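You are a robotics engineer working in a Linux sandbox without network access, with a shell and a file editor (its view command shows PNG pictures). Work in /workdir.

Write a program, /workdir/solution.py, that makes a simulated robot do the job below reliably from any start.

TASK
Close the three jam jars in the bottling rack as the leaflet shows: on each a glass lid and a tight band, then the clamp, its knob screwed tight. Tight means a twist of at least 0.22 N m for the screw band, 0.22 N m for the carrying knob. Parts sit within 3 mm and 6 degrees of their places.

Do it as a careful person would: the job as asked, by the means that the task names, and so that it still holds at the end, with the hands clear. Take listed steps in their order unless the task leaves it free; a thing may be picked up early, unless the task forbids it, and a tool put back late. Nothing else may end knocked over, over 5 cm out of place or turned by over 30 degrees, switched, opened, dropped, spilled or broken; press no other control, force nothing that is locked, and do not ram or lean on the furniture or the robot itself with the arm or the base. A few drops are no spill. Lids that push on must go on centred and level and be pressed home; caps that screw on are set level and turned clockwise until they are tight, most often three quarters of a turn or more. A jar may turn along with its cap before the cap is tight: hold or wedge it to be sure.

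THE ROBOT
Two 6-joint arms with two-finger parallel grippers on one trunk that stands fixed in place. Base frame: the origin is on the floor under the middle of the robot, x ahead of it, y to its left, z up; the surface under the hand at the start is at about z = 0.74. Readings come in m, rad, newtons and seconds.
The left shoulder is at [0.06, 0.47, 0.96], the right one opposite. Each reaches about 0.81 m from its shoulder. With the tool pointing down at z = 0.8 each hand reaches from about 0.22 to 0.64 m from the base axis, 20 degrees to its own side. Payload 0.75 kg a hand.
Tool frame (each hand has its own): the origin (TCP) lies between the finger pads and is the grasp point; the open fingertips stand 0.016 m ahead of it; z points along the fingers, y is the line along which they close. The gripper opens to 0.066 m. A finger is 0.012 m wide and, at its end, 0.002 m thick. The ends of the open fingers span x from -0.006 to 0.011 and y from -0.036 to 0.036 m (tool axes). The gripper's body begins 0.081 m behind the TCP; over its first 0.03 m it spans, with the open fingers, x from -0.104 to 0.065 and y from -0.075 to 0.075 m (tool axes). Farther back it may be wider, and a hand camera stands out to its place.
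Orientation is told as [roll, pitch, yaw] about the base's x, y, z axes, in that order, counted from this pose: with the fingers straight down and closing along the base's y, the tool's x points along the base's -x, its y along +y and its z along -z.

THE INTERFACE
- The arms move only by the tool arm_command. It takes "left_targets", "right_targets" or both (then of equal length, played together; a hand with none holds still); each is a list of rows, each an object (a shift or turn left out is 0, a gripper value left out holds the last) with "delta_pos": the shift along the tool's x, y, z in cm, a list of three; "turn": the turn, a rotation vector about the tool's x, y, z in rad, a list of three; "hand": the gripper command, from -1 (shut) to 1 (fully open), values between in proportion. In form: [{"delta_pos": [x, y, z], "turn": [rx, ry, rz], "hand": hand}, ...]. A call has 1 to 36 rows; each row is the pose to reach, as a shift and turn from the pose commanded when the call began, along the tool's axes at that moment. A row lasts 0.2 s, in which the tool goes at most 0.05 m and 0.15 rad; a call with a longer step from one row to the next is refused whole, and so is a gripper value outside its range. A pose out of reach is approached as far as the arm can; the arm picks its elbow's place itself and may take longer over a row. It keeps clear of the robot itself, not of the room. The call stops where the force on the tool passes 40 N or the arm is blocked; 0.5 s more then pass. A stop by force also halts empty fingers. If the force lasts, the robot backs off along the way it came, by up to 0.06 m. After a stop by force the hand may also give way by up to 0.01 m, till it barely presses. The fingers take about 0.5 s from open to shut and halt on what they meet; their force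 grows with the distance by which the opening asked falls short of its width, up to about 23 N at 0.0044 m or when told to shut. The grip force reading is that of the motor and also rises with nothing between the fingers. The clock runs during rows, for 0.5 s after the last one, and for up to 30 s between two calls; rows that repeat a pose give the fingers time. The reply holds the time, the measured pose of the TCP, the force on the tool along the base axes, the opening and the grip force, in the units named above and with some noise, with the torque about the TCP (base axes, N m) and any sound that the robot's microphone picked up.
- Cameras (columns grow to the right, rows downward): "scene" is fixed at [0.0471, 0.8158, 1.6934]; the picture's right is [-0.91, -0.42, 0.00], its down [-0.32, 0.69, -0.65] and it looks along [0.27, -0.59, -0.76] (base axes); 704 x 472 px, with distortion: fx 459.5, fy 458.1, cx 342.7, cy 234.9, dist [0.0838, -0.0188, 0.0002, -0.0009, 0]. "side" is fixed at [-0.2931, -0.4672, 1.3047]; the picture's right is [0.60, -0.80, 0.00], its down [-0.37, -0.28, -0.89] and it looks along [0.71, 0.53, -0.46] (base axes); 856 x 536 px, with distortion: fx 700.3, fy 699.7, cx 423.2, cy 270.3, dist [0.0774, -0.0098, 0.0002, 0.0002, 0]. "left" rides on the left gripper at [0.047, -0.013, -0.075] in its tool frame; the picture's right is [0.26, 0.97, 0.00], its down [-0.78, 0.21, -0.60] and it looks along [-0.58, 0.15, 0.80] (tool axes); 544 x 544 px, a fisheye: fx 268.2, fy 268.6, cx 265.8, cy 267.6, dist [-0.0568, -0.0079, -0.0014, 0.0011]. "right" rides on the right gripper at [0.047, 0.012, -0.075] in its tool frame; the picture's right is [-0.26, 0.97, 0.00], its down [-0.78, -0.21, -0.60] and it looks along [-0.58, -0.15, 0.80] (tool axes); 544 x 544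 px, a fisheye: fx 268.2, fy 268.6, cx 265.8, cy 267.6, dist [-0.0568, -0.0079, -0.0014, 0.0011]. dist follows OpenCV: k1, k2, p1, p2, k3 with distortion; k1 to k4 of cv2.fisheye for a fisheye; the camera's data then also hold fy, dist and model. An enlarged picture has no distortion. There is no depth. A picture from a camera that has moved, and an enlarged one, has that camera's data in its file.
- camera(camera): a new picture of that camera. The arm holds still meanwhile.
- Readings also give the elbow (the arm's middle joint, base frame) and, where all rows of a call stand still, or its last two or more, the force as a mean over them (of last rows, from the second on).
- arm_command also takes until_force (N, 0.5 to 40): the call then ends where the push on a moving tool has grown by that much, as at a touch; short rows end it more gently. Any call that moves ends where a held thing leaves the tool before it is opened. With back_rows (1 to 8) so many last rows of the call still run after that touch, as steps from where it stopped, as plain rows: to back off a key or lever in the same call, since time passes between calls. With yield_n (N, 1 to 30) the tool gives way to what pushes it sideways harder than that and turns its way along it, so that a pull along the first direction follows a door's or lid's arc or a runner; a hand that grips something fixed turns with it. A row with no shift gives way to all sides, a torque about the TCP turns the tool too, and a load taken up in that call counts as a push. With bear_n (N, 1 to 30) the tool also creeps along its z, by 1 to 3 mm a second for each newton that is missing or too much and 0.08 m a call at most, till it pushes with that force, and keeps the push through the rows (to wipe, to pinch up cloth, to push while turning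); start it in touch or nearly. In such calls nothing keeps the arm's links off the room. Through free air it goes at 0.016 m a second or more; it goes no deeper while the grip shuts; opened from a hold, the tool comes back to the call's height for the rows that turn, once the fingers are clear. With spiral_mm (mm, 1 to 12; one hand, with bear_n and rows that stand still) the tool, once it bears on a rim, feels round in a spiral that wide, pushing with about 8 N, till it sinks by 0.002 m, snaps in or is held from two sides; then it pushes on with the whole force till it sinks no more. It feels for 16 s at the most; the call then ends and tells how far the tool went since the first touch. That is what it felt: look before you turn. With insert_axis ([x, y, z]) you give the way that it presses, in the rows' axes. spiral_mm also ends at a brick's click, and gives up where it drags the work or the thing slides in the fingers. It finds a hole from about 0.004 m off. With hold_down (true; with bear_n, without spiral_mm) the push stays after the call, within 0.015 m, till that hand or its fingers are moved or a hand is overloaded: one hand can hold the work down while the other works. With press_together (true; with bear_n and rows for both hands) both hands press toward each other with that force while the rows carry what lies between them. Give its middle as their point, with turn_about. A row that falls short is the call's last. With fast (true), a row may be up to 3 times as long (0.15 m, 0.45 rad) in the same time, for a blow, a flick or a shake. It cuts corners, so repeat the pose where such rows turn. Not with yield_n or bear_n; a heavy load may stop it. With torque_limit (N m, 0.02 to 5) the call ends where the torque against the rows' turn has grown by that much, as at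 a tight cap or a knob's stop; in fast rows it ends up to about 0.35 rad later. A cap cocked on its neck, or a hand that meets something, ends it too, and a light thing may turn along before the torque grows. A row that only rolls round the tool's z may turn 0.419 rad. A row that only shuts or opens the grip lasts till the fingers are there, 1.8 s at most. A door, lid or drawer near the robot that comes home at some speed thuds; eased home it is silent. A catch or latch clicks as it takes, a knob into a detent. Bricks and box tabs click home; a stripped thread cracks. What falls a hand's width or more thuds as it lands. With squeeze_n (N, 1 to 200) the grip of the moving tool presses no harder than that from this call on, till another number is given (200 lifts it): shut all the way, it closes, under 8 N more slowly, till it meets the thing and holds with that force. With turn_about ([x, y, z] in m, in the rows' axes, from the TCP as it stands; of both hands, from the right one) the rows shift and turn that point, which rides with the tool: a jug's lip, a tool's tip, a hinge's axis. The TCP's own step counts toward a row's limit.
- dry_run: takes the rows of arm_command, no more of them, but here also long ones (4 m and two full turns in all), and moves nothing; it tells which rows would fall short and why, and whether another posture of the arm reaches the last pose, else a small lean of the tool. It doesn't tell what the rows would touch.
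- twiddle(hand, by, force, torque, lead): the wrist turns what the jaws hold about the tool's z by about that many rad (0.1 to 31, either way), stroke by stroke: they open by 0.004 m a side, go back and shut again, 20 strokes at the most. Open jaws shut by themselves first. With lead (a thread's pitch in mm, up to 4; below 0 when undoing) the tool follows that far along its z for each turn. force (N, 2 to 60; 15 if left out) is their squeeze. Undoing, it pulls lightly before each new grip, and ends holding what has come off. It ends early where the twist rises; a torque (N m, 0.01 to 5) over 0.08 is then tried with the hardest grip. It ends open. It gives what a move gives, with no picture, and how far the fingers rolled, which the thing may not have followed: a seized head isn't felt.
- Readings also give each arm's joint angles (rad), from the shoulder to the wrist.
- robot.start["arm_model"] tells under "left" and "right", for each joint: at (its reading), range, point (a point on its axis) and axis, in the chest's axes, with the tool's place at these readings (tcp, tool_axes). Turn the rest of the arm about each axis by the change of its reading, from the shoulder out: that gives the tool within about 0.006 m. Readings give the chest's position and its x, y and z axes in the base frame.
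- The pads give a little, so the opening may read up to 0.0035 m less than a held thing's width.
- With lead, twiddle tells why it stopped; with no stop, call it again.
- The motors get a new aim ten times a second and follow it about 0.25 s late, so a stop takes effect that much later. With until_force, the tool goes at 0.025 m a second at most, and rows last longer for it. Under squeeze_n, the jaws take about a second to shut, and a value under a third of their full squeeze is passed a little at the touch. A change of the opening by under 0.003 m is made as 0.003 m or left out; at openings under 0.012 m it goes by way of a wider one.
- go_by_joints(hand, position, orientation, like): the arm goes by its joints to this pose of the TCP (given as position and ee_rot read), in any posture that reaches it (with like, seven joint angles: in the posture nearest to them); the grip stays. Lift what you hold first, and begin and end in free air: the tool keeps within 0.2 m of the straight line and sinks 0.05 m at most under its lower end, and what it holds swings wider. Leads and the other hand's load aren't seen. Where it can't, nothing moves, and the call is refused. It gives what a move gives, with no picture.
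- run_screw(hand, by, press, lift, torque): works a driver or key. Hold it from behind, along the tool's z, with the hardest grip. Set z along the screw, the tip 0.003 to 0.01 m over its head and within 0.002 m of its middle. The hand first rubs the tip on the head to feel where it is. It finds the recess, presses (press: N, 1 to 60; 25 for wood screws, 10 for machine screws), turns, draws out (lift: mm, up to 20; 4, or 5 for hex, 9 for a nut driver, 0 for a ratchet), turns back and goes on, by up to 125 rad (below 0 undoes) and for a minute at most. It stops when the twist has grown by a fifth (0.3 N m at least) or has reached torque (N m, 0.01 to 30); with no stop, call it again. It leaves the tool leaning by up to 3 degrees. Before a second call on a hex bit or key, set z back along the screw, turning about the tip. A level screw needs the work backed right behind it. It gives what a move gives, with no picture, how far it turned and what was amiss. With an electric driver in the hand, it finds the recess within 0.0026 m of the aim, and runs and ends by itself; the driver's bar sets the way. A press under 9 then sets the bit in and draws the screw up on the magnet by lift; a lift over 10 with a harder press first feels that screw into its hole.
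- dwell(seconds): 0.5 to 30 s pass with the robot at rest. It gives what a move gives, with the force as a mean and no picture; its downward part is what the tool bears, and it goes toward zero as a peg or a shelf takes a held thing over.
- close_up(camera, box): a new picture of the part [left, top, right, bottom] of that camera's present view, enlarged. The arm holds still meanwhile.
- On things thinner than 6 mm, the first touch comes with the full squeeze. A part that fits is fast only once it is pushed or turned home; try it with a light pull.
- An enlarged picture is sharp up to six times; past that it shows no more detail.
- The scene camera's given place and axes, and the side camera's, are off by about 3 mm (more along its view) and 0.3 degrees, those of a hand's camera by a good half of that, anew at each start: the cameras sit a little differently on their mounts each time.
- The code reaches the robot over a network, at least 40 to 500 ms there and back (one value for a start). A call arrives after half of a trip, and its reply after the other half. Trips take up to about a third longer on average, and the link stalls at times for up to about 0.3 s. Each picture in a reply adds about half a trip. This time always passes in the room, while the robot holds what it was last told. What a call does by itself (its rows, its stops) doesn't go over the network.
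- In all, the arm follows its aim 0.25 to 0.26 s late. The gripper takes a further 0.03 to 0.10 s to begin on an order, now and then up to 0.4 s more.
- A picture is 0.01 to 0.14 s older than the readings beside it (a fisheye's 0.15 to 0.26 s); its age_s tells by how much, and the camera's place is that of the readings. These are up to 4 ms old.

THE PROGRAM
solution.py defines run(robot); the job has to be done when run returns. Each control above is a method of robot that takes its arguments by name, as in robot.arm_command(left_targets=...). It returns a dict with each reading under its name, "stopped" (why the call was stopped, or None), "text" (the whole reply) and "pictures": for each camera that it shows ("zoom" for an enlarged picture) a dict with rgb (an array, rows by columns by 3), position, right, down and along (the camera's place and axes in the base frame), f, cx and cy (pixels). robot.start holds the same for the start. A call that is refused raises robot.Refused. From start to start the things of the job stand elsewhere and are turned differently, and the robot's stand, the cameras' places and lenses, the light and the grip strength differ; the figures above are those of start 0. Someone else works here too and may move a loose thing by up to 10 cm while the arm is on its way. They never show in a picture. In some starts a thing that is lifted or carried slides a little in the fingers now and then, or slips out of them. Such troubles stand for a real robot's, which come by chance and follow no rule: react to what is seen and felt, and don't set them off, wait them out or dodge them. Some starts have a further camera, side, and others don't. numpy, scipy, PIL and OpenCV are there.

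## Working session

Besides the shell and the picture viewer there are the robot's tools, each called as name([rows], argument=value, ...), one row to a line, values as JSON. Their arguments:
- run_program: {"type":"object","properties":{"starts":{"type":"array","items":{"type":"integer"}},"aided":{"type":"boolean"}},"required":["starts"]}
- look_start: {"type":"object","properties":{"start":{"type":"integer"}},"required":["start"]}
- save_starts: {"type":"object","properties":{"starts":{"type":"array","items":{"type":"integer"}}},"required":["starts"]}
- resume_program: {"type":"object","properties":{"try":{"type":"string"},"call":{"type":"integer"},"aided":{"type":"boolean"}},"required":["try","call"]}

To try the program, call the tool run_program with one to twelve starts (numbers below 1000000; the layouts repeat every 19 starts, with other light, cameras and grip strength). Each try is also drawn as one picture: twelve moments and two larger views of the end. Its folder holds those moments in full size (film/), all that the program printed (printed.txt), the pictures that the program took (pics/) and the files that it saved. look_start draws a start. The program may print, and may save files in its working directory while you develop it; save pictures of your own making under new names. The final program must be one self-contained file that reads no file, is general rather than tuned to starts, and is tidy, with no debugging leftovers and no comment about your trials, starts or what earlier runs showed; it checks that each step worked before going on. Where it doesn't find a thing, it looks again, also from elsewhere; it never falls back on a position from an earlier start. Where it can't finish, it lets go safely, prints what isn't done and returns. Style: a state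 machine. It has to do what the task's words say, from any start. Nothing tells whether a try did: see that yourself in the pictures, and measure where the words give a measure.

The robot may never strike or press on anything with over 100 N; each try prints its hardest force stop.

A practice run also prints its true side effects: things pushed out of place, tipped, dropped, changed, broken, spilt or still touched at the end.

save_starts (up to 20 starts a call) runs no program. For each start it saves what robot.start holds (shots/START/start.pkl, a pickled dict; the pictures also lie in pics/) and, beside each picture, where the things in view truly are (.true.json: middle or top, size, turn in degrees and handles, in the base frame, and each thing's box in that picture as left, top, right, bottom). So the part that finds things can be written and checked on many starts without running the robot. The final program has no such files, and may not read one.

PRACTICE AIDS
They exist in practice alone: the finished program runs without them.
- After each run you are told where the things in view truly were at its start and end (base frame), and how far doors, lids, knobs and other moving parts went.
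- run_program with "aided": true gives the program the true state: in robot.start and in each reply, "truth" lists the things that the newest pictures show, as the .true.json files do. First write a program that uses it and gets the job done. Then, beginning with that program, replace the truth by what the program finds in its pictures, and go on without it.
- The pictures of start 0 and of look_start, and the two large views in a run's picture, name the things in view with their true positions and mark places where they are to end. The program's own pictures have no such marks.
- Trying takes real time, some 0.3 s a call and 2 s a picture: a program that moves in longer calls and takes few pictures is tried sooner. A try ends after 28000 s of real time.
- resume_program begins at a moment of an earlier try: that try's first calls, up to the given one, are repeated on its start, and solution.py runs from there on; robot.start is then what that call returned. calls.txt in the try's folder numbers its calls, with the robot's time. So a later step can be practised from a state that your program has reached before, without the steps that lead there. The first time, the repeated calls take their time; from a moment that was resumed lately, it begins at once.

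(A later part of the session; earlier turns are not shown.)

run_program(starts=[304,306,309,310,311,313,314,317,318,319,321,322], aided=true)

```text
start 304: the program ran to its end; ended at 1357 s after 757 calls; force stops 6, the hardest at 40 N; side effects: none; picture: runs/014_start304/film.png
truly, at the start (base frame, m): plum jam jar middle [0.352, 0.191, 0.782], turned 23.0 degrees; glass lid middle [0.693, 0.294, 0.755], turned 69.0 degrees; plum jam jar middle [0.644, 0.095, 0.789], turned 172.0 degrees; glass lid middle [0.537, 0.152, 0.759], turned 76.0 degrees; plum jam jar middle [0.503, 0.268, 0.789], turned 141.0 degrees; glass lid middle [0.377, 0.277, 0.755], turned -9.0 degrees; three-armed clamp middle [0.66, -0.244, 0.76], turned 87.0 degrees; screw band middle [0.438, -0.224, 0.762], turned 98.0 degrees; screw band middle [0.346, -0.278, 0.75], turned 73.0 degrees; screw band middle [0.526, -0.169, 0.762], turned 136.0 degrees; carrying knob middle [0.357, -0.171, 0.757], turned -166.0 degrees; bottling rack middle [0.495, 0.0, 0.814], turned -90.0 degrees; preserving board middle [0.535, 0.0, 0.746], turned -90.0 degrees
truly, at the end (base frame, m): plum jam jar middle [0.557, -0.001, 0.799], turned 147.0 degrees; glass lid middle [0.464, -0.054, 0.837], turned 69.0 degrees; plum jam jar middle [0.464, -0.054, 0.799], turned -153.0 degrees; glass lid middle [0.464, 0.053, 0.837], turned 58.0 degrees; plum jam jar middle [0.465, 0.053, 0.799], turned 88.0 degrees; glass lid middle [0.558, 0.0, 0.837], turned 159.0 degrees; three-armed clamp middle [0.511, -0.001, 0.856], turned -89.0 degrees; screw band middle [0.465, 0.053, 0.836], turned -66.0 degrees; screw band middle [0.464, -0.054, 0.836], turned -48.0 degrees; screw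 band middle [0.557, -0.001, 0.836], turned -109.0 degrees; carrying knob middle [0.495, -0.001, 0.881], turned 135.0 degrees
truly, parts that move: linen top drawer slides from 0 (shut) to 230 (open) mm: 0 at the start, 0 to 0 on the way, 0 at the end
carry: the clamp has slipped out of the fingers
the jars are closed and clamped

start 306: the program ran to its end; ended at 1858 s after 741 calls; force stops 2, the hardest at 40 N; side effects: none; picture: runs/014_start306/film.png
truly, at the start (base frame, m): plum jam jar middle [0.71, 0.202, 0.783], turned -14.0 degrees; glass lid middle [0.375, 0.28, 0.754], turned -169.0 degrees; plum jam jar middle [0.601, 0.279, 0.789], turned 158.0 degrees; glass lid middle [0.458, 0.239, 0.759], turned -13.0 degrees; plum jam jar middle [0.436, 0.398, 0.789], turned 1.0 degrees; glass lid middle [0.336, 0.374, 0.747], turned 125.0 degrees; three-armed clamp middle [0.618, -0.1, 0.76], turned -90.0 degrees; screw band middle [0.331, -0.052, 0.75], turned -134.0 degrees; screw band middle [0.332, -0.148, 0.75], turned 48.0 degrees; screw band middle [0.483, -0.125, 0.762], turned 75.0 degrees; carrying knob middle [0.608, -0.208, 0.769], turned 104.0 degrees; bottling rack middle [0.495, 0.1, 0.814], turned -90.0 degrees; preserving board middle [0.535, 0.1, 0.746], turned -90.0 degrees
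truly, at the end (base frame, m): plum jam jar middle [0.464, 0.046, 0.799], turned 27.0 degrees; glass lid middle [0.465, 0.046, 0.837], turned 28.0 degrees; plum jam jar middle [0.464, 0.153, 0.799], turned 27.0 degrees; glass lid middle [0.464, 0.153, 0.837], turned 47.0 degrees; three-armed clamp middle [0.488, 0.112, 0.856], turned 30.0 degrees; screw band middle [0.557, 0.1, 0.836], turned 50.0 degrees; screw band middle [0.464, 0.153, 0.836], turned -167.0 degrees; screw band middle [0.464, 0.046, 0.836], turned -60.0 degrees; carrying knob middle [0.608, -0.208, 0.769], turned 104.0 degrees
truly, parts that move: linen top drawer slides from 0 (shut) to 230 (open) mm: 0 at the start, 0 to 0 on the way, 0 at the end
choose: no hand can get at the knob
choose: no hand can get at the knob
choose: no hand can get at the knob
search: a knob is not to be seen
choose: no hand can get at the knob
choose: no hand can get at the knob
choose: no hand can get at the knob
search: a knob is not to be seen
choose: no hand can get at the knob
choose: no hand can get at the knob
not done: knob

start 309: the program ran to its end; ended at 1411 s after 705 calls; force stops 1, the hardest at 40 N; side effects: none; picture: runs/014_start309/film.png
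truly, at the start (base frame, m): plum jam jar middle [0.35, 0.303, 0.781], turned 143.0 degrees; glass lid middle [0.462, 0.421, 0.754], turned 141.0 degrees; plum jam jar middle [0.725, 0.223, 0.781], turned 92.0 degrees; glass lid middle [0.692, 0.384, 0.755], turned -115.0 degrees; plum jam jar middle [0.59, 0.389, 0.789], turned 104.0 degrees; glass lid middle [0.368, 0.412, 0.75], turned -42.0 degrees; three-armed clamp middle [0.594, -0.112, 0.76], turned -66.0 degrees; screw band middle [0.464, -0.219, 0.759], turned -163.0 degrees; screw band middle [0.455, -0.134, 0.762], turned 68.0 degrees; screw band middle [0.34, -0.062, 0.75], turned -39.0 degrees; carrying knob middle [0.386, -0.227, 0.757], turned 155.0 degrees; bottling rack middle [0.495, 0.1, 0.814], turned -90.0 degrees; preserving board middle [0.535, 0.1, 0.746], turned -90.0 degrees
truly, at the end (base frame, m): plum jam jar middle [0.464, 0.046, 0.799], turned -33.0 degrees; glass lid middle [0.558, 0.099, 0.837], turned 48.0 degrees; plum jam jar middle [0.465, 0.154, 0.799], turned 27.0 degrees; glass lid middle [0.465, 0.154, 0.837], turned -98.0 degrees; plum jam jar middle [0.557, 0.1, 0.799], turned 87.0 degrees; glass lid middle [0.465, 0.046, 0.837], turned 38.0 degrees; three-armed clamp middle [0.488, 0.112, 0.856], turned 30.0 degrees; screw band middle [0.465, 0.154, 0.836], turned 126.0 degrees; screw band middle [0.464, 0.046, 0.836], turned -64.0 degrees; screw band middle [0.557, 0.1, 0.836], turned 127.0 degrees; carrying knob middle [0.386, -0.227, 0.757], turned 155.0 degrees
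truly, parts that move: linen top drawer slides from 0 (shut) to 230 (open) mm: 0 at the start, 0 to 0 on the way, 0 at the end
lower: the jar has slipped out of the fingers
inspect: the clamp sits badly
approach: the knob is not where it was
approach: the knob is not where it was
approach: the knob is not where it was
approach: the knob is not where it was
approach: the knob is not where it was
approach: the knob is not where it was
approach: the knob is not where it was
approach: the knob is not where it was
not done: knob

start 310: the program ran to its end; ended at 1444 s after 748 calls; force stops 2, the hardest at 40 N; side effects: none; picture: runs/014_start310/film.png
truly, at the start (base frame, m): plum jam jar middle [0.591, 0.234, 0.789], turned 1.0 degrees; glass lid middle [0.343, 0.339, 0.747], turned 153.0 degrees; plum jam jar middle [0.744, 0.209, 0.765], turned 94.0 degrees; glass lid middle [0.442, 0.369, 0.754], turned -104.0 degrees; plum jam jar middle [0.6, 0.337, 0.789], turned -48.0 degrees; glass lid middle [0.515, 0.268, 0.759], turned 39.0 degrees; three-armed clamp middle [0.618, -0.15, 0.76], turned -90.0 degrees; screw band middle [0.33, -0.18, 0.75], turned 156.0 degrees; screw band middle [0.503, -0.219, 0.762], turned 57.0 degrees; screw band middle [0.331, -0.097, 0.75], turned 159.0 degrees; carrying knob middle [0.404, 0.211, 0.769], turned -48.0 degrees; bottling rack middle [0.495, 0.05, 0.814], turned -90.0 degrees; preserving board middle [0.535, 0.05, 0.746], turned -90.0 degrees
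truly, at the end (base frame, m): plum jam jar middle [0.558, 0.049, 0.799], turned -34.0 degrees; glass lid middle [0.464, -0.003, 0.837], turned -9.0 degrees; plum jam jar middle [0.466, 0.104, 0.799], turned 146.0 degrees; glass lid middle [0.466, 0.104, 0.837], turned 76.0 degrees; plum jam jar middle [0.464, -0.003, 0.799], turned 27.0 degrees; glass lid middle [0.557, 0.049, 0.837], turned 99.0 degrees; three-armed clamp middle [0.51, 0.049, 0.856], turned -91.0 degrees; screw band middle [0.464, -0.003, 0.836], turned 36.0 degrees; screw band middle [0.466, 0.104, 0.836], turned -95.0 degrees; screw band middle [0.558, 0.049, 0.836], turned 16.0 degrees; carrying knob middle [0.496, 0.05, 0.881], turned -16.0 degrees
truly, parts that move: linen top drawer slides from 0 (shut) to 230 (open) mm: 0 at the start, 0 to 0 on the way, 0 at the end; linen second drawer slides from 0 (shut) to 230 (open) mm: 0 at the start, 0 to 0 on the way, 0 at the end
grasp: the fingers do not get down to the jar
inspect: the clamp sits badly
the jars are closed and clamped

start 311: the program ran to its end; ended at 1492 s after 704 calls; force stops 1, the hardest at 40 N; side effects: none; picture: runs/014_start311/film.png
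truly, at the start (base frame, m): plum jam jar middle [0.46, 0.265, 0.789], turned 73.0 degrees; glass lid middle [0.494, 0.369, 0.759], turned -11.0 degrees; plum jam jar middle [0.313, 0.285, 0.765], turned 173.0 degrees; glass lid middle [0.572, 0.384, 0.759], turned -115.0 degrees; plum jam jar middle [0.65, 0.193, 0.789], turned -10.0 degrees; glass lid middle [0.652, 0.269, 0.759], turned 105.0 degrees; three-armed clamp middle [0.618, -0.1, 0.76], turned -90.0 degrees; screw band middle [0.371, -0.123, 0.758], turned 170.0 degrees; screw band middle [0.436, -0.219, 0.759], turned 99.0 degrees; screw band middle [0.516, -0.22, 0.759], turned 137.0 degrees; carrying knob middle [0.357, -0.019, 0.757], turned -172.0 degrees; bottling rack middle [0.495, 0.1, 0.814], turned -90.0 degrees; preserving board middle [0.535, 0.1, 0.746], turned -90.0 degrees; gingerbread wall middle [0.48, 0.345, 0.564], turned -90.0 degrees; gingerbread figure middle [0.42, 0.303, 0.567], turned -90.0 degrees; gingerbread figure middle [0.42, 0.387, 0.567], turned -90.0 degrees
truly, at the end (base frame, m): plum jam jar middle [0.555, 0.098, 0.799], turned 26.0 degrees; glass lid middle [0.464, 0.154, 0.837], turned -24.0 degrees; plum jam jar middle [0.461, 0.046, 0.799], turned -154.0 degrees; glass lid middle [0.555, 0.098, 0.837], turned -90.0 degrees; plum jam jar middle [0.464, 0.154, 0.799], turned -34.0 degrees; glass lid middle [0.461, 0.045, 0.837], turned 40.0 degrees; three-armed clamp middle [0.487, 0.111, 0.856], turned 29.0 degrees; screw band middle [0.555, 0.098, 0.836], turned -9.0 degrees; screw band middle [0.464, 0.154, 0.836], turned 144.0 degrees; screw band middle [0.461, 0.046, 0.836], turned 2.0 degrees; carrying knob middle [0.494, 0.099, 0.881], turned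 -177.0 degrees
truly, parts that move: linen top drawer slides from 0 (shut) to 230 (open) mm: 0 at the start, 0 to 0 on the way, 0 at the end; linen second drawer slides from 0 (shut) to 230 (open) mm: 0 at the start, 0 to 0 on the way, 0 at the end
grasp: the fingers do not get down to the jar
grasp: the clamp has slipped out of the fingers
the jars are closed and clamped

start 313: the program ran to its end; ended at 1393 s after 692 calls; force stops 0; side effects: none; picture: runs/014_start313/film.png
truly, at the start (base frame, m): plum jam jar middle [0.478, 0.331, 0.789], turned 173.0 degrees; glass lid middle [0.457, 0.421, 0.754], turned 110.0 degrees; plum jam jar middle [0.745, 0.225, 0.765], turned 160.0 degrees; glass lid middle [0.582, 0.359, 0.759], turned 3.0 degrees; plum jam jar middle [0.664, 0.364, 0.789], turned 134.0 degrees; glass lid middle [0.4, 0.336, 0.759], turned -1.0 degrees; three-armed clamp middle [0.618, -0.1, 0.76], turned -90.0 degrees; screw band middle [0.432, -0.081, 0.762], turned 32.0 degrees; screw band middle [0.413, -0.194, 0.762], turned -68.0 degrees; screw band middle [0.515, -0.165, 0.762], turned -90.0 degrees; carrying knob middle [0.345, -0.134, 0.757], turned -177.0 degrees; bottling rack middle [0.495, 0.1, 0.814], turned -90.0 degrees; preserving board middle [0.535, 0.1, 0.746], turned -90.0 degrees
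truly, at the end (base frame, m): plum jam jar middle [0.557, 0.1, 0.799], turned -150.0 degrees; glass lid middle [0.464, 0.046, 0.837], turned 13.0 degrees; plum jam jar middle [0.464, 0.046, 0.799], turned 27.0 degrees; glass lid middle [0.557, 0.099, 0.837], turned -62.0 degrees; plum jam jar middle [0.464, 0.154, 0.799], turned 87.0 degrees; glass lid middle [0.464, 0.154, 0.837], turned 24.0 degrees; three-armed clamp middle [0.488, 0.113, 0.856], turned 29.0 degrees; screw band middle [0.557, 0.1, 0.836], turned -119.0 degrees; screw band middle [0.464, 0.046, 0.836], turned 53.0 degrees; screw band middle [0.464, 0.154, 0.836], turned -103.0 degrees; carrying knob middle [0.495, 0.1, 0.881], turned -134.0 degrees
truly, parts that move: linen top drawer slides from 0 (shut) to 230 (open) mm: 0 at the start, 0 to 0 on the way, 0 at the end
lower: the jar does not go down on its seat
the jars are closed and clamped

start 314: the program ran to its end; ended at 1222 s after 692 calls; force stops 0; side effects: none; picture: runs/014_start314/film.png
truly, at the start (base frame, m): plum jam jar middle [0.537, 0.249, 0.789], turned 126.0 degrees; glass lid middle [0.646, 0.092, 0.759], turned -88.0 degrees; plum jam jar middle [0.552, 0.091, 0.789], turned 96.0 degrees; glass lid middle [0.539, 0.162, 0.759], turned -87.0 degrees; plum jam jar middle [0.333, 0.146, 0.777], turned 66.0 degrees; glass lid middle [0.626, 0.205, 0.759], turned -77.0 degrees; three-armed clamp middle [0.618, -0.25, 0.76], turned -90.0 degrees; screw band middle [0.429, -0.247, 0.762], turned -95.0 degrees; screw band middle [0.33, -0.246, 0.75], turned -144.0 degrees; screw band middle [0.353, -0.328, 0.75], turned -101.0 degrees; carrying knob middle [0.512, -0.29, 0.769], turned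 149.0 degrees; bottling rack middle [0.495, -0.05, 0.814], turned -90.0 degrees; preserving board middle [0.535, -0.05, 0.746], turned -90.0 degrees
truly, at the end (base frame, m): plum jam jar middle [0.464, 0.004, 0.799], turned 147.0 degrees; glass lid middle [0.463, -0.104, 0.837], turned -99.0 degrees; plum jam jar middle [0.464, -0.104, 0.799], turned 147.0 degrees; glass lid middle [0.465, 0.004, 0.837], turned -144.0 degrees; plum jam jar middle [0.557, -0.05, 0.799], turned 27.0 degrees; glass lid middle [0.557, -0.049, 0.837], turned -29.0 degrees; three-armed clamp middle [0.51, -0.05, 0.856], turned -88.0 degrees; screw band middle [0.557, -0.05, 0.836], turned 131.0 degrees; screw band middle [0.464, 0.004, 0.836], turned 141.0 degrees; screw band middle [0.464, -0.104, 0.836], turned 79.0 degrees; carrying knob middle [0.495, -0.05, 0.881], turned 176.0 degrees
truly, parts that move: linen top drawer slides from 0 (shut) to 230 (open) mm: 0 at the start, 0 to 0 on the way, 0 at the end
the jars are closed and clamped

start 317: the program ran to its end; ended at 1129 s after 627 calls; force stops 5, the hardest at 40 N; side effects: bottling clamp is still touched; picture: runs/014_start317/film.png
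truly, at the start (base frame, m): plum jam jar middle [0.4, 0.244, 0.789], turned 93.0 degrees; glass lid middle [0.455, 0.421, 0.753], turned 1.0 degrees; plum jam jar middle [0.343, 0.361, 0.777], turned 165.0 degrees; glass lid middle [0.457, 0.315, 0.759], turned 53.0 degrees; plum jam jar middle [0.742, 0.224, 0.765], turned 21.0 degrees; glass lid middle [0.586, 0.265, 0.759], turned -110.0 degrees; three-armed clamp middle [0.64, -0.147, 0.76], turned 45.0 degrees; screw band middle [0.333, -0.08, 0.75], turned -107.0 degrees; screw band middle [0.369, -0.184, 0.757], turned 142.0 degrees; screw band middle [0.507, -0.148, 0.762], turned 112.0 degrees; carrying knob middle [0.428, -0.044, 0.769], turned -91.0 degrees; bottling rack middle [0.495, 0.1, 0.814], turned -90.0 degrees; preserving board middle [0.535, 0.1, 0.746], turned -90.0 degrees
truly, at the end (base frame, m): plum jam jar middle [0.559, 0.102, 0.799], turned 147.0 degrees; glass lid middle [0.466, 0.156, 0.837], turned -95.0 degrees; plum jam jar middle [0.466, 0.049, 0.799], turned 28.0 degrees; glass lid middle [0.466, 0.049, 0.837], turned 57.0 degrees; plum jam jar middle [0.466, 0.156, 0.799], turned -93.0 degrees; glass lid middle [0.559, 0.102, 0.837], turned -152.0 degrees; three-armed clamp middle [0.274, -0.509, 0.996], turned 70.0 degrees; screw band middle [0.559, 0.102, 0.836], turned 80.0 degrees; screw band middle [0.466, 0.156, 0.836], turned -159.0 degrees; screw band middle [0.466, 0.049, 0.836], turned -15.0 degrees; carrying knob middle [0.43, -0.042, 0.769], turned -91.0 degrees
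truly, parts that move: linen top drawer slides from 0 (shut) to 230 (open) mm: 0 at the start, 0 to 0 on the way, 0 at the end; linen second drawer slides from 0 (shut) to 230 (open) mm: 0 at the start, 0 to 0 on the way, 0 at the end
approach: the jar lies otherwise than it seemed
choose: no hand can get at the clamp
lower: the clamp does not go down on its seat
lower: the clamp does not go down on its seat
lower: the clamp does not go down on its seat
carry: the right arm is held up
carry: the right arm is held up
carry: the right arm is held up
carry: the right arm is held up
carry: the right arm is held up
not done: clamp, knob

start 318: the program ran to its end; ended at 1644 s after 736 calls; force stops 11, the hardest at 40 N; side effects: none; picture: runs/014_start318/film.png
truly, at the start (base frame, m): plum jam jar middle [0.339, 0.302, 0.777], turned -90.0 degrees; glass lid middle [0.36, 0.399, 0.747], turned -12.0 degrees; plum jam jar middle [0.71, 0.221, 0.783], turned 91.0 degrees; glass lid middle [0.456, 0.419, 0.754], turned 178.0 degrees; plum jam jar middle [0.649, 0.359, 0.789], turned -120.0 degrees; glass lid middle [0.518, 0.315, 0.759], turned 126.0 degrees; three-armed clamp middle [0.645, -0.106, 0.76], turned -170.0 degrees; screw band middle [0.356, -0.089, 0.75], turned -142.0 degrees; screw band middle [0.43, -0.15, 0.762], turned -90.0 degrees; screw band middle [0.35, -0.192, 0.75], turned -131.0 degrees; carrying knob middle [0.5, -0.126, 0.769], turned 149.0 degrees; bottling rack middle [0.495, 0.1, 0.814], turned -90.0 degrees; preserving board middle [0.535, 0.1, 0.746], turned -90.0 degrees
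truly, at the end (base frame, m): plum jam jar middle [0.465, 0.046, 0.799], turned 147.0 degrees; glass lid middle [0.465, 0.047, 0.837], turned -167.0 degrees; plum jam jar middle [0.465, 0.153, 0.799], turned -33.0 degrees; glass lid middle [0.465, 0.153, 0.837], turned 88.0 degrees; plum jam jar middle [0.558, 0.1, 0.799], turned -153.0 degrees; glass lid middle [0.557, 0.1, 0.837], turned 42.0 degrees; three-armed clamp middle [0.51, 0.1, 0.856], turned -90.0 degrees; screw band middle [0.558, 0.1, 0.836], turned 17.0 degrees; screw band middle [0.465, 0.046, 0.836], turned 144.0 degrees; screw band middle [0.465, 0.153, 0.836], turned 76.0 degrees; carrying knob middle [0.496, 0.1, 0.881], turned -176.0 degrees
truly, parts that move: linen top drawer slides from 0 (shut) to 230 (open) mm: 0 at the start, 0 to 0 on the way, 0 at the end
the jars are closed and clamped

start 319: the program ran to its end; ended at 1490 s after 796 calls; force stops 5, the hardest at 40 N; side effects: none; picture: runs/014_start319/film.png
truly, at the start (base frame, m): plum jam jar middle [0.35, 0.244, 0.782], turned 86.0 degrees; glass lid middle [0.599, 0.242, 0.759], turned 139.0 degrees; plum jam jar middle [0.524, 0.168, 0.789], turned 7.0 degrees; glass lid middle [0.352, 0.177, 0.747], turned 127.0 degrees; plum jam jar middle [0.753, 0.316, 0.765], turned 66.0 degrees; glass lid middle [0.657, 0.094, 0.759], turned -73.0 degrees; three-armed clamp middle [0.648, -0.183, 0.76], turned 92.0 degrees; screw band middle [0.341, -0.144, 0.75], turned -123.0 degrees; screw band middle [0.37, -0.321, 0.756], turned -161.0 degrees; screw band middle [0.509, -0.239, 0.762], turned -89.0 degrees; carrying knob middle [0.39, -0.241, 0.769], turned 138.0 degrees; bottling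 rack middle [0.495, 0.0, 0.814], turned -90.0 degrees; preserving board middle [0.535, 0.0, 0.746], turned -90.0 degrees
truly, at the end (base frame, m): plum jam jar middle [0.557, 0.0, 0.799], turned -152.0 degrees; glass lid middle [0.556, 0.001, 0.837], turned 103.0 degrees; plum jam jar middle [0.464, 0.054, 0.799], turned -33.0 degrees; glass lid middle [0.464, 0.055, 0.837], turned 70.0 degrees; plum jam jar middle [0.464, -0.053, 0.799], turned 147.0 degrees; glass lid middle [0.464, -0.053, 0.837], turned -69.0 degrees; three-armed clamp middle [0.488, -0.013, 0.856], turned 150.0 degrees; screw band middle [0.464, 0.054, 0.836], turned 139.0 degrees; screw band middle [0.464, -0.053, 0.836], turned -100.0 degrees; screw band middle [0.557, 0.0, 0.836], turned 120.0 degrees; carrying knob middle [0.495, 0.0, 0.881], turned -179.0 degrees
truly, parts that move: linen top drawer slides from 0 (shut) to 230 (open) mm: 0 at the start, 0 to 0 on the way, 0 at the end
grasp: the fingers do not get down to the jar
approach: the lid is not where it was
the jars are closed and clamped

start 321: the program ran to its end; ended at 1441 s after 698 calls; force stops 3, the hardest at 40 N; side effects: none; picture: runs/014_start321/film.png
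truly, at the start (base frame, m): plum jam jar middle [0.356, 0.357, 0.777], turned -144.0 degrees; glass lid middle [0.452, 0.427, 0.75], turned 107.0 degrees; plum jam jar middle [0.681, 0.226, 0.789], turned 90.0 degrees; glass lid middle [0.441, 0.302, 0.759], turned -88.0 degrees; plum jam jar middle [0.622, 0.355, 0.789], turned -33.0 degrees; glass lid middle [0.53, 0.268, 0.759], turned -45.0 degrees; three-armed clamp middle [0.618, -0.1, 0.76], turned -90.0 degrees; screw band middle [0.358, -0.194, 0.75], turned -71.0 degrees; screw band middle [0.491, -0.197, 0.762], turned 82.0 degrees; screw band middle [0.355, -0.101, 0.75], turned 7.0 degrees; carrying knob middle [0.471, -0.119, 0.769], turned -40.0 degrees; bottling rack middle [0.495, 0.1, 0.814], turned -90.0 degrees; preserving board middle [0.535, 0.1, 0.746], turned -90.0 degrees
truly, at the end (base frame, m): plum jam jar middle [0.464, 0.046, 0.799], turned 87.0 degrees; glass lid middle [0.464, 0.154, 0.837], turned 40.0 degrees; plum jam jar middle [0.464, 0.154, 0.799], turned 27.0 degrees; glass lid middle [0.465, 0.046, 0.837], turned -69.0 degrees; plum jam jar middle [0.557, 0.1, 0.799], turned -33.0 degrees; glass lid middle [0.557, 0.099, 0.837], turned -4.0 degrees; three-armed clamp middle [0.509, 0.1, 0.856], turned -89.0 degrees; screw band middle [0.464, 0.046, 0.836], turned 147.0 degrees; screw band middle [0.464, 0.154, 0.836], turned 143.0 degrees; screw band middle [0.557, 0.1, 0.836], turned -173.0 degrees; carrying knob middle [0.495, 0.1, 0.881], turned 2.0 degrees
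truly, parts that move: linen top drawer slides from 0 (shut) to 230 (open) mm: 0 at the start, 0 to 0 on the way, 0 at the end; linen second drawer slides from 0 (shut) to 230 (open) mm: 0 at the start, 0 to 0 on the way, 0 at the end
the jars are closed and clamped

start 322: the program ran to its end; ended at 1471 s after 859 calls; force stops 14, the hardest at 40 N; side effects: none; picture: runs/014_start322/film.png
truly, at the start (base frame, m): plum jam jar middle [0.355, 0.236, 0.777], turned -87.0 degrees; glass lid middle [0.693, 0.249, 0.755], turned -144.0 degrees; plum jam jar middle [0.661, 0.149, 0.789], turned -105.0 degrees; glass lid middle [0.36, 0.095, 0.747], turned -21.0 degrees; plum jam jar middle [0.445, 0.244, 0.789], turned -81.0 degrees; glass lid middle [0.54, 0.163, 0.759], turned -6.0 degrees; three-armed clamp middle [0.618, -0.25, 0.76], turned -90.0 degrees; screw band middle [0.43, -0.21, 0.762], turned -90.0 degrees; screw band middle [0.5, -0.24, 0.762], turned -178.0 degrees; screw band middle [0.396, -0.366, 0.757], turned 98.0 degrees; carrying knob middle [0.508, -0.306, 0.769], turned -19.0 degrees; bottling rack middle [0.495, -0.05, 0.814], turned -90.0 degrees; preserving board middle [0.535, -0.05, 0.746], turned -90.0 degrees; pointed tree half middle [0.39, -0.318, 0.579], turned -90.0 degrees; peppermint stick middle [0.46, -0.335, 0.567], turned -90.0 degrees
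truly, at the end (base frame, m): plum jam jar middle [0.463, -0.105, 0.799], turned 147.0 degrees; glass lid middle [0.464, 0.002, 0.837], turned -139.0 degrees; plum jam jar middle [0.464, 0.002, 0.799], turned -152.0 degrees; glass lid middle [0.555, -0.052, 0.837], turned -25.0 degrees; plum jam jar middle [0.556, -0.052, 0.799], turned -151.0 degrees; glass lid middle [0.463, -0.105, 0.837], turned 101.0 degrees; three-armed clamp middle [0.508, -0.052, 0.856], turned -90.0 degrees; screw band middle [0.463, -0.105, 0.836], turned 69.0 degrees; screw band middle [0.464, 0.002, 0.836], turned -9.0 degrees; screw band middle [0.556, -0.052, 0.836], turned 31.0 degrees; carrying knob middle [0.495, -0.052, 0.881], turned -4.0 degrees
truly, parts that move: linen top drawer slides from 0 (shut) to 230 (open) mm: 0 at the start, 0 to 0 on the way, 0 at the end
lower: the jar does not go down on its seat
lower: the jar does not go down on its seat
carry: the left arm is held up
the jars are closed and clamped
```

```bash
cd /workdir; mkdir -p backup; cp -r src backup/src_014; tail -qn1 runs/014_*/notes.txt; cat > dev/ctx.sh <<'E'
#!/bin/bash
# run pattern before after
grep -v "  cand\|  turn " /workdir/runs/$1/notes.txt | grep -m${5:-1} -B$3 -A$4 -- "$2" | cut -c1-175
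E
chmod +x dev/ctx.sh; dev/ctx.sh 014_start317 "no hand can get" 3 125 | grep -v "look #"
```

```text
END real 2374 s, clock 1357
END real 2891 s, clock 1858
END real 2448 s, clock 1410
END real 2478 s, clock 1444
END real 2436 s, clock 1492
END real 2357 s, clock 1393
END real 2171 s, clock 1222
END real 2152 s, clock 1129
END real 2665 s, clock 1643
END real 2535 s, clock 1490
END real 2452 s, clock 1441
END real 2743 s, clock 1471
  height -0.12
CHOOSE t=992 #556
 route clamp(650 -151 760) t0 <err(-0.9 2.4 -0.1) t0 y0.0> inf
!!! SETBACK no hand can get at the clamp
RECOVER t=992 #556
CHOOSE t=1002 #560
SEARCH t=1002 #560
CHOOSE t=1018 #568
 route clamp(651 -153 760) t0 <err(-0.1 0.3 0.1) t0 y0.2> 3.18 right h8 lean54 (493 107 848)
APPROACH t=1018 #568
  measure n164 q0.48 x0.2 (-0.6 1.0 0.0 -5.4 7.1 -9.2) clamp(650 -152 760) t1 <err(-0.6 1.3 0.2) t0 y-0.3>
GRASP t=1028 #570
  settle (0.6 0.3 0.8) #572
  down (1.0 -0.0 2.9) (-5.7 -4.5 5.5)
  settle (0.3 1.1 0.7) #574
  shut 23.20 (0.6 0.6 0.8) clamp(650 -152 760) t0 <err(-1.6 -0.7 0.2) t0 y-0.3>
  measure n103 q0.50 x2.4 (-0.7 1.7 0.5 6.1 8.2 16.0) clamp(649 -151 787) t1 <err(-1.9 1.9 0.3) t0 y0.3>
CARRY t=1036 #577
  place cost 0.89 (493 107 848)
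 ## 578 arm_command stopped in row 23 (right hand): the force on the tool passed its limit at 40 N (the readings are from after the stop); the commanded pose is now the measur
   resync #579
  measure n104 q0.42 x0.1 (0.0 0.3 -0.6 -4.4 -0.8 1.7) clamp(493 107 910) t0 <err(-1.6 -0.6 0.9) t1 y0.4>
LOWER t=1046 #581
  settle (-0.4 0.1 -1.6) #587
  measure n103 q0.40 x0.0 (0.2 -0.1 -0.0 -0.1 0.6 -2.6) clamp(493 106 888) t0 <err(-1.5 -0.5 0.0) t1 y0.6>
  hover (0.4 0.7 33)
  down (2.0 3.8 25) (6.9 3.2 17.2)
  measure n91 q0.30 x4.4 (0.3 -0.3 3.6 -61 -6.8 3.3) clamp(495 111 884) t2 <err(-0.5 0.5 -1.1) t17 y0.5>
  down (2.5 5.5 28) (-12.1 -13.1 18.4)
!!! SETBACK the clamp does not go down on its seat
RECOVER t=1060 #591
CARRY t=1060 #591
  place cost 2.39 (493 107 848)
  measure n91 q0.28 x0.0 (0.0 -0.3 0.0 -3.8 -1.1 1.9) clamp(495 107 906) t0 <err(-1.1 0.5 -0.1) t16 y0.2>
LOWER t=1063 #593
  settle (-0.2 -0.9 -2.0) #600
  measure n92 q0.29 x0.1 (-0.0 -0.2 0.0 3.9 0.8 8.2) clamp(493 106 888) t1 <err(-1.3 0.4 -1.1) t16 y0.3>
  hover (-0.1 -0.1 32)
  down (1.8 1.1 17.8) (3.3 -5.9 14.9)
  measure n80 q0.31 x0.1 (-0.1 -0.3 0.1 -8.0 0.1 -4.5) clamp(495 108 873) t1 <err(-1.0 -0.0 -0.5) t14 y1.0>
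  down (1.2 0.2 17.0) (-12.7 -19.8 16.5)
!!! SETBACK the clamp does not go down on its seat
RECOVER t=1078 #604
CARRY t=1078 #604
  place cost 3.88 (493 107 848)
  measure n96 q0.28 x0.5 (0.2 0.0 -0.6 -2.5 -8.0 21) clamp(490 109 908) t0 <err(-1.3 0.0 0.4) t13 y1.7>
LOWER t=1081 #606
  settle (0.6 -0.1 0.3) #610
  measure n97 q0.30 x0.5 (-0.1 -1.1 0.1 4.1 -3.4 14.9) clamp(494 107 890) t0 <err(-2.2 -1.7 -0.5) t13 y3.0>
  hover (0.4 -0.6 34)
  down (2.8 2.4 27) (5.1 -3.1 17.1)
  measure n90 q0.29 x0.5 (0.4 0.3 0.5 1.6 8.0 19.9) clamp(497 111 884) t2 <err(-1.5 -1.3 0.3) t13 y4.1>
  down (3.2 3.5 29) (-7.6 -13.5 20)
!!! SETBACK the clamp does not go down on its seat
RECOVER t=1094 #614
CARRY t=1094 #614
  place cost inf (303 3.9 740)
 ## 616 arm_command right hand out of reach, approached as far as the arm can: row 5 (row 5: joint 2 at its end (1 is at the shoulder); short by 0.009 m and 0.0 rad)
!!! SETBACK the right arm is held up
RECOVER t=1105 #616
CARRY t=1105 #616
  place cost inf (303 3.9 740)
   resync #617
 ## 618 arm_command right hand out of reach, approached as far as the arm can: row 14 (row 14: joint 2 at its end (1 is at the shoulder); short by 0.01 m and 0.0 rad)
!!! SETBACK the right arm is held up
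RECOVER t=1109 #618
CARRY t=1109 #618
  place cost inf (303 3.9 740)
   resync #619
 ## 620 arm_command right hand out of reach, approached as far as the arm can: row 14 (row 14: joint 2 at its end (1 is at the shoulder); short by 0.009 m and 0.0 rad)
!!! SETBACK the right arm is held up
RECOVER t=1114 #620
CARRY t=1114 #620
  place cost inf (303 3.9 740)
   resync #621
 ## 622 arm_command right hand out of reach, approached as far as the arm can: row 15 (row 15: joint 2 at its end (1 is at the shoulder); short by 0.019 m and 0.0 rad)
!!! SETBACK the right arm is held up
RECOVER t=1119 #622
CARRY t=1119 #622
  place cost inf (303 3.9 740)
   resync #623
 ## 624 arm_command right hand out of reach, approached as far as the arm can: row 14 (row 14: joint 2 at its end (1 is at the shoulder); short by 0.009 m and 0.0 rad)
!!! SETBACK the right arm is held up
FINISH t=1123 #624
   resync #625
END real 2152 s, clock 1129
```

```bash
cd /workdir; dev/ctx.sh 014_start309 "knob is not where" 6 16; dev/ctx.sh 014_start309 "jar has slipped" 22 22;  dev/ctx.sh 014_start309 "clamp sits" 22 2
```

```text
  seated (0.0 -0.6 1.2) 1.11 0.04
CHOOSE t=1164 #613
 route knob(380 -226 757) t0 <err(-2.7 0.2 -0.2) t0> 1.03 right h21 lean42 (492 100 871)
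APPROACH t=1164 #613
 look #617 (-0.0 -0.2 -0.0 0.1 -0.6 -0.3)  rack n0 q0.00 x0 board n24 q0.58 x0
  measure n79 q0.40 x0.6 (1.4 -0.8 -0.9 -13.7 5.6 -2.1) knob(381 -227 756) t1 <err(-1.2 -0.6 -1.1) t0>
!!! SETBACK the knob is not where it was
RECOVER t=1178 #617
CHOOSE t=1184 #621
SEARCH t=1184 #621
 look #623 (0.1 -0.0 -0.0 -0.3 0.0 -0.1)  rack n58 q0.48 x0 board n65 q0.75 x0
 look #625 (-0.1 -0.1 -0.1 -0.2 0.3 -0.2)  rack n0 q0.00 x0 board n80 q0.75 x0
 look #627 (-0.3 -0.1 0.4 1.7 -0.8 0.3)  rack n658 q0.49 x2 board n124 q0.66 x1
CHOOSE t=1196 #627
 route knob(381 -227 757) t0 <err(-1.8 -0.5 0.2) t0> 1.03 right h21 lean42 (492 101 871)
APPROACH t=1196 #627
 look #629 (0.2 0.1 -0.1 -0.3 0.0 -0.0)  rack n0 q0.00 x0 board n24 q0.59 x0
  measure n79 q0.43 x0.3 (0.4 -0.3 -1.2 -6.8 10.0 3.2) knob(381 -228 756) t1 <err(-1.4 -0.9 -1.0) t0>
!!! SETBACK the knob is not where it was
RECOVER t=1206 #629
CHOOSE t=1213 #633
SEARCH t=1213 #633
 look #635 (0.1 -0.1 -0.2 -0.8 0.9 0.5)  rack n211 q0.49 x0 board n90 q0.76 x1
 look #71 (0.0 -0.1 0.5 -1.3 -0.8 -0.1)  rack n246 q0.38 x1 board n53 q0.66 x0
  measure n149 q0.39 x0.2 (0.7 -0.0 0.2 0.8 3.7 -11.1) jar(554 100 799) t0 <err(-0.5 -0.2 0.2) t0 y-0.8>
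  seated (0.6 0.0 0.2) 0.22 -0.63
CHOOSE t=165 #71
 route jar(347 304 782) t12 <err(1.0 0.6 0.8) t13 y1.3> 0.08 left h63 lean-12 (460 47 762)
APPROACH t=165 #71
 look #73 (-0.1 0.1 -0.2 0.1 -0.0 0.7)  rack n25 q0.53 x1 board n69 q0.63 x0
  measure n130 q0.46 x0.2 (-0.6 0.1 0.4 6.5 -3.1 -27) jar(347 304 782) t12 <err(0.4 0.6 1.2) t13 y-0.4>
GRASP t=174 #73
  settle (0.5 -0.6 0.2) #75
  down (-1.1 0.2 0.7) (2.7 -1.9 5.7)
  settle (-1.1 0.2 0.7) #76
  shut 41.80 (-1.3 0.3 -0.1) jar(347 304 782) t12 <err(0.4 -0.4 1.2) t12 y0.6>
 look #79 (0.0 -0.1 -0.1 -0.1 -0.0 -0.1)  rack n25 q0.49 x3 board n57 q0.60 x0
  measure n155 q0.50 x1.7 (1.8 0.6 -0.3 5.5 -58 8.1) jar(351 303 820) t16 <err(1.9 0.9 1.2) t13 y1.4>
CARRY t=184 #79
  place cost 0.07 (460 47 762)
 look #82 (-0.2 0.2 0.1 -2.0 0.6 -0.5)  rack n384 q0.40 x2 board n80 q0.72 x0
  measure n172 q0.50 x9.4 (1.3 0.5 -5.2 16.0 -57 -44) jar(458 49 834) t3 <err(-0.3 1.0 1.2) t3 y0.4>
LOWER t=195 #82
 ## 89 go_by_joints stopped (left hand): the held thing left the tool; the commanded pose is now the measured one
  settle (0.2 -0.1 1.0) #89
!!! SETBACK the jar has slipped out of the fingers
RECOVER t=203 #89
   resync #92
CHOOSE t=210 #94
SEARCH t=210 #94
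 look #96 (0.0 -0.1 0.1 0.5 -0.8 -0.3)  rack n470 q0.40 x1 board n106 q0.71 x0
 look #98 (0.1 -0.2 -0.2 0.3 -0.1 0.3)  rack n459 q0.42 x1 board n111 q0.70 x0
 look #100 (0.1 0.1 0.1 -0.3 0.3 -0.3)  rack n423 q0.40 x0 board n161 q0.71 x1
CHOOSE t=226 #100
 route jar(463 42 789) t0 <err(1.2 -4.5 -9.9) t0 y-4.4> 0.11 left h63 lean6 (461 46 762)
APPROACH t=226 #100
 look #102 (-0.1 -0.0 0.2 0.4 -0.8 -0.6)  rack n367 q0.33 x1 board n65 q0.66 x0
  measure n149 q0.37 x12.3 (-1.8 3.6 7.8 0.3 -1.3 13.7) jar(461 45 797) t0 <err(-0.5 -1.0 -2.1) t0 y-3.6>
GRASP t=246 #102
  settle (1.5 0.3 0.8) #106
  down (-0.4 -0.4 -0.9) (-2.1 3.2 2.9)
  settle (-0.4 -0.4 -0.9) #107
  shut 42.50 (-0.6 -1.0 -2.2) jar(461 45 797) t0 <err(0.5 0.0 -2.1) t0 y-3.6>
 look #110 (-0.1 0.0 -0.1 0.2 0.0 0.0)  rack n361 q0.33 x0 board n49 q0.65 x0
  measure n181 q0.43 x2.4 (0.3 0.3 2.0 -2.7 -1.1 46) jar(460 46 828) t0 <err(-0.2 0.1 -0.4) t0 y-1.1>
CARRY t=258 #110
  place cost 0.02 (461 46 762)
 look #112 (-0.1 -0.0 -0.1 -0.2 0.4 0.3)  rack n374 q0.35 x0 board n58 q0.65 x0
 look #568 (-0.0 0.1 -0.1 0.7 -0.0 -0.3)  rack n0 q0.00 x0 board n27 q0.65 x1
  measure n103 q0.45 x1.8 (1.0 0.9 0.6 6.5 11.8 13.6) clamp(575 -116 789) t1 <err(-1.6 0.2 0.6) t0 y-0.7>
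CARRY t=1090 #568
  place cost 0.62 (492 100 848)
 look #570 (0.0 -0.1 0.1 -0.6 0.4 0.0)  rack n390 q0.60 x0 board n68 q0.72 x0
  measure n103 q0.45 x0.0 (-0.0 -0.1 -0.1 -1.4 -4.4 -0.6) clamp(493 98 895) t1 <err(-0.7 0.3 0.4) t0 y-0.6>
LOWER t=1098 #570
 ## 571 arm_command stopped in row 2 (right hand): the force on the tool passed its limit at 40 N (the readings are from after the stop); the commanded pose is now the measure
   resync #572
   resync #575
  settle (-0.1 -0.3 -2.0) #578
 look #579 (0.1 0.0 0.2 -0.3 0.0 -0.0)  rack n396 q0.61 x1 board n63 q0.70 x0
  measure n103 q0.45 x0.0 (-0.0 -0.1 0.1 -2.7 1.8 0.2) clamp(493 100 887) t1 <err(-0.6 0.0 0.4) t1 y-0.0>
  hover (1.0 0.0 32)
  down (-0.7 0.5 0.8) (10.3 8.3 8.3)
 look #581 (-0.0 0.0 0.1 -0.6 0.0 0.1)  rack n281 q0.58 x1 board n48 q0.67 x0
  measure n85 q0.38 x2.3 (-0.5 -1.3 0.5 -87 25 13.5) clamp(492 99 857) t5 <err(-0.5 -0.5 0.7) t2 y0.5>
  down (-0.2 -1.1 1.2) (10.3 8.3 8.3)
INSPECT t=1119 #585
 look #586 (-0.1 0.2 -0.3 1.0 0.4 0.2)  rack n548 q0.42 x2 board n98 q0.70 x2
  measure n150 q0.37 x2.4 (-0.7 0.4 1.5 -12.6 2.2 113) clamp(491 100 857) t1 <err(-0.8 -0.8 1.0) t0 y-0.8>
  seated (-0.7 0.3 1.5) 0.73 6.47
!!! SETBACK the clamp sits badly
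RECOVER t=1119 #586
CHOOSE t=1125 #590
```

```bash
cd /workdir && ls && wc -l src/*.py
```

```text
backup
build.py
dev
mont.py
pics
runs
shots
solution.py
src
start0
t.py
tmp
  153 src/a_geometry.py
  228 src/b_shapes.py
  190 src/c_vision.py
   64 src/d_kinematics.py
   94 src/e_arm.py
   93 src/f_calibration.py
  107 src/g_hand.py
  124 src/h_finding.py
  214 src/i_planning.py
  480 src/j_job.py
 1747 total
```

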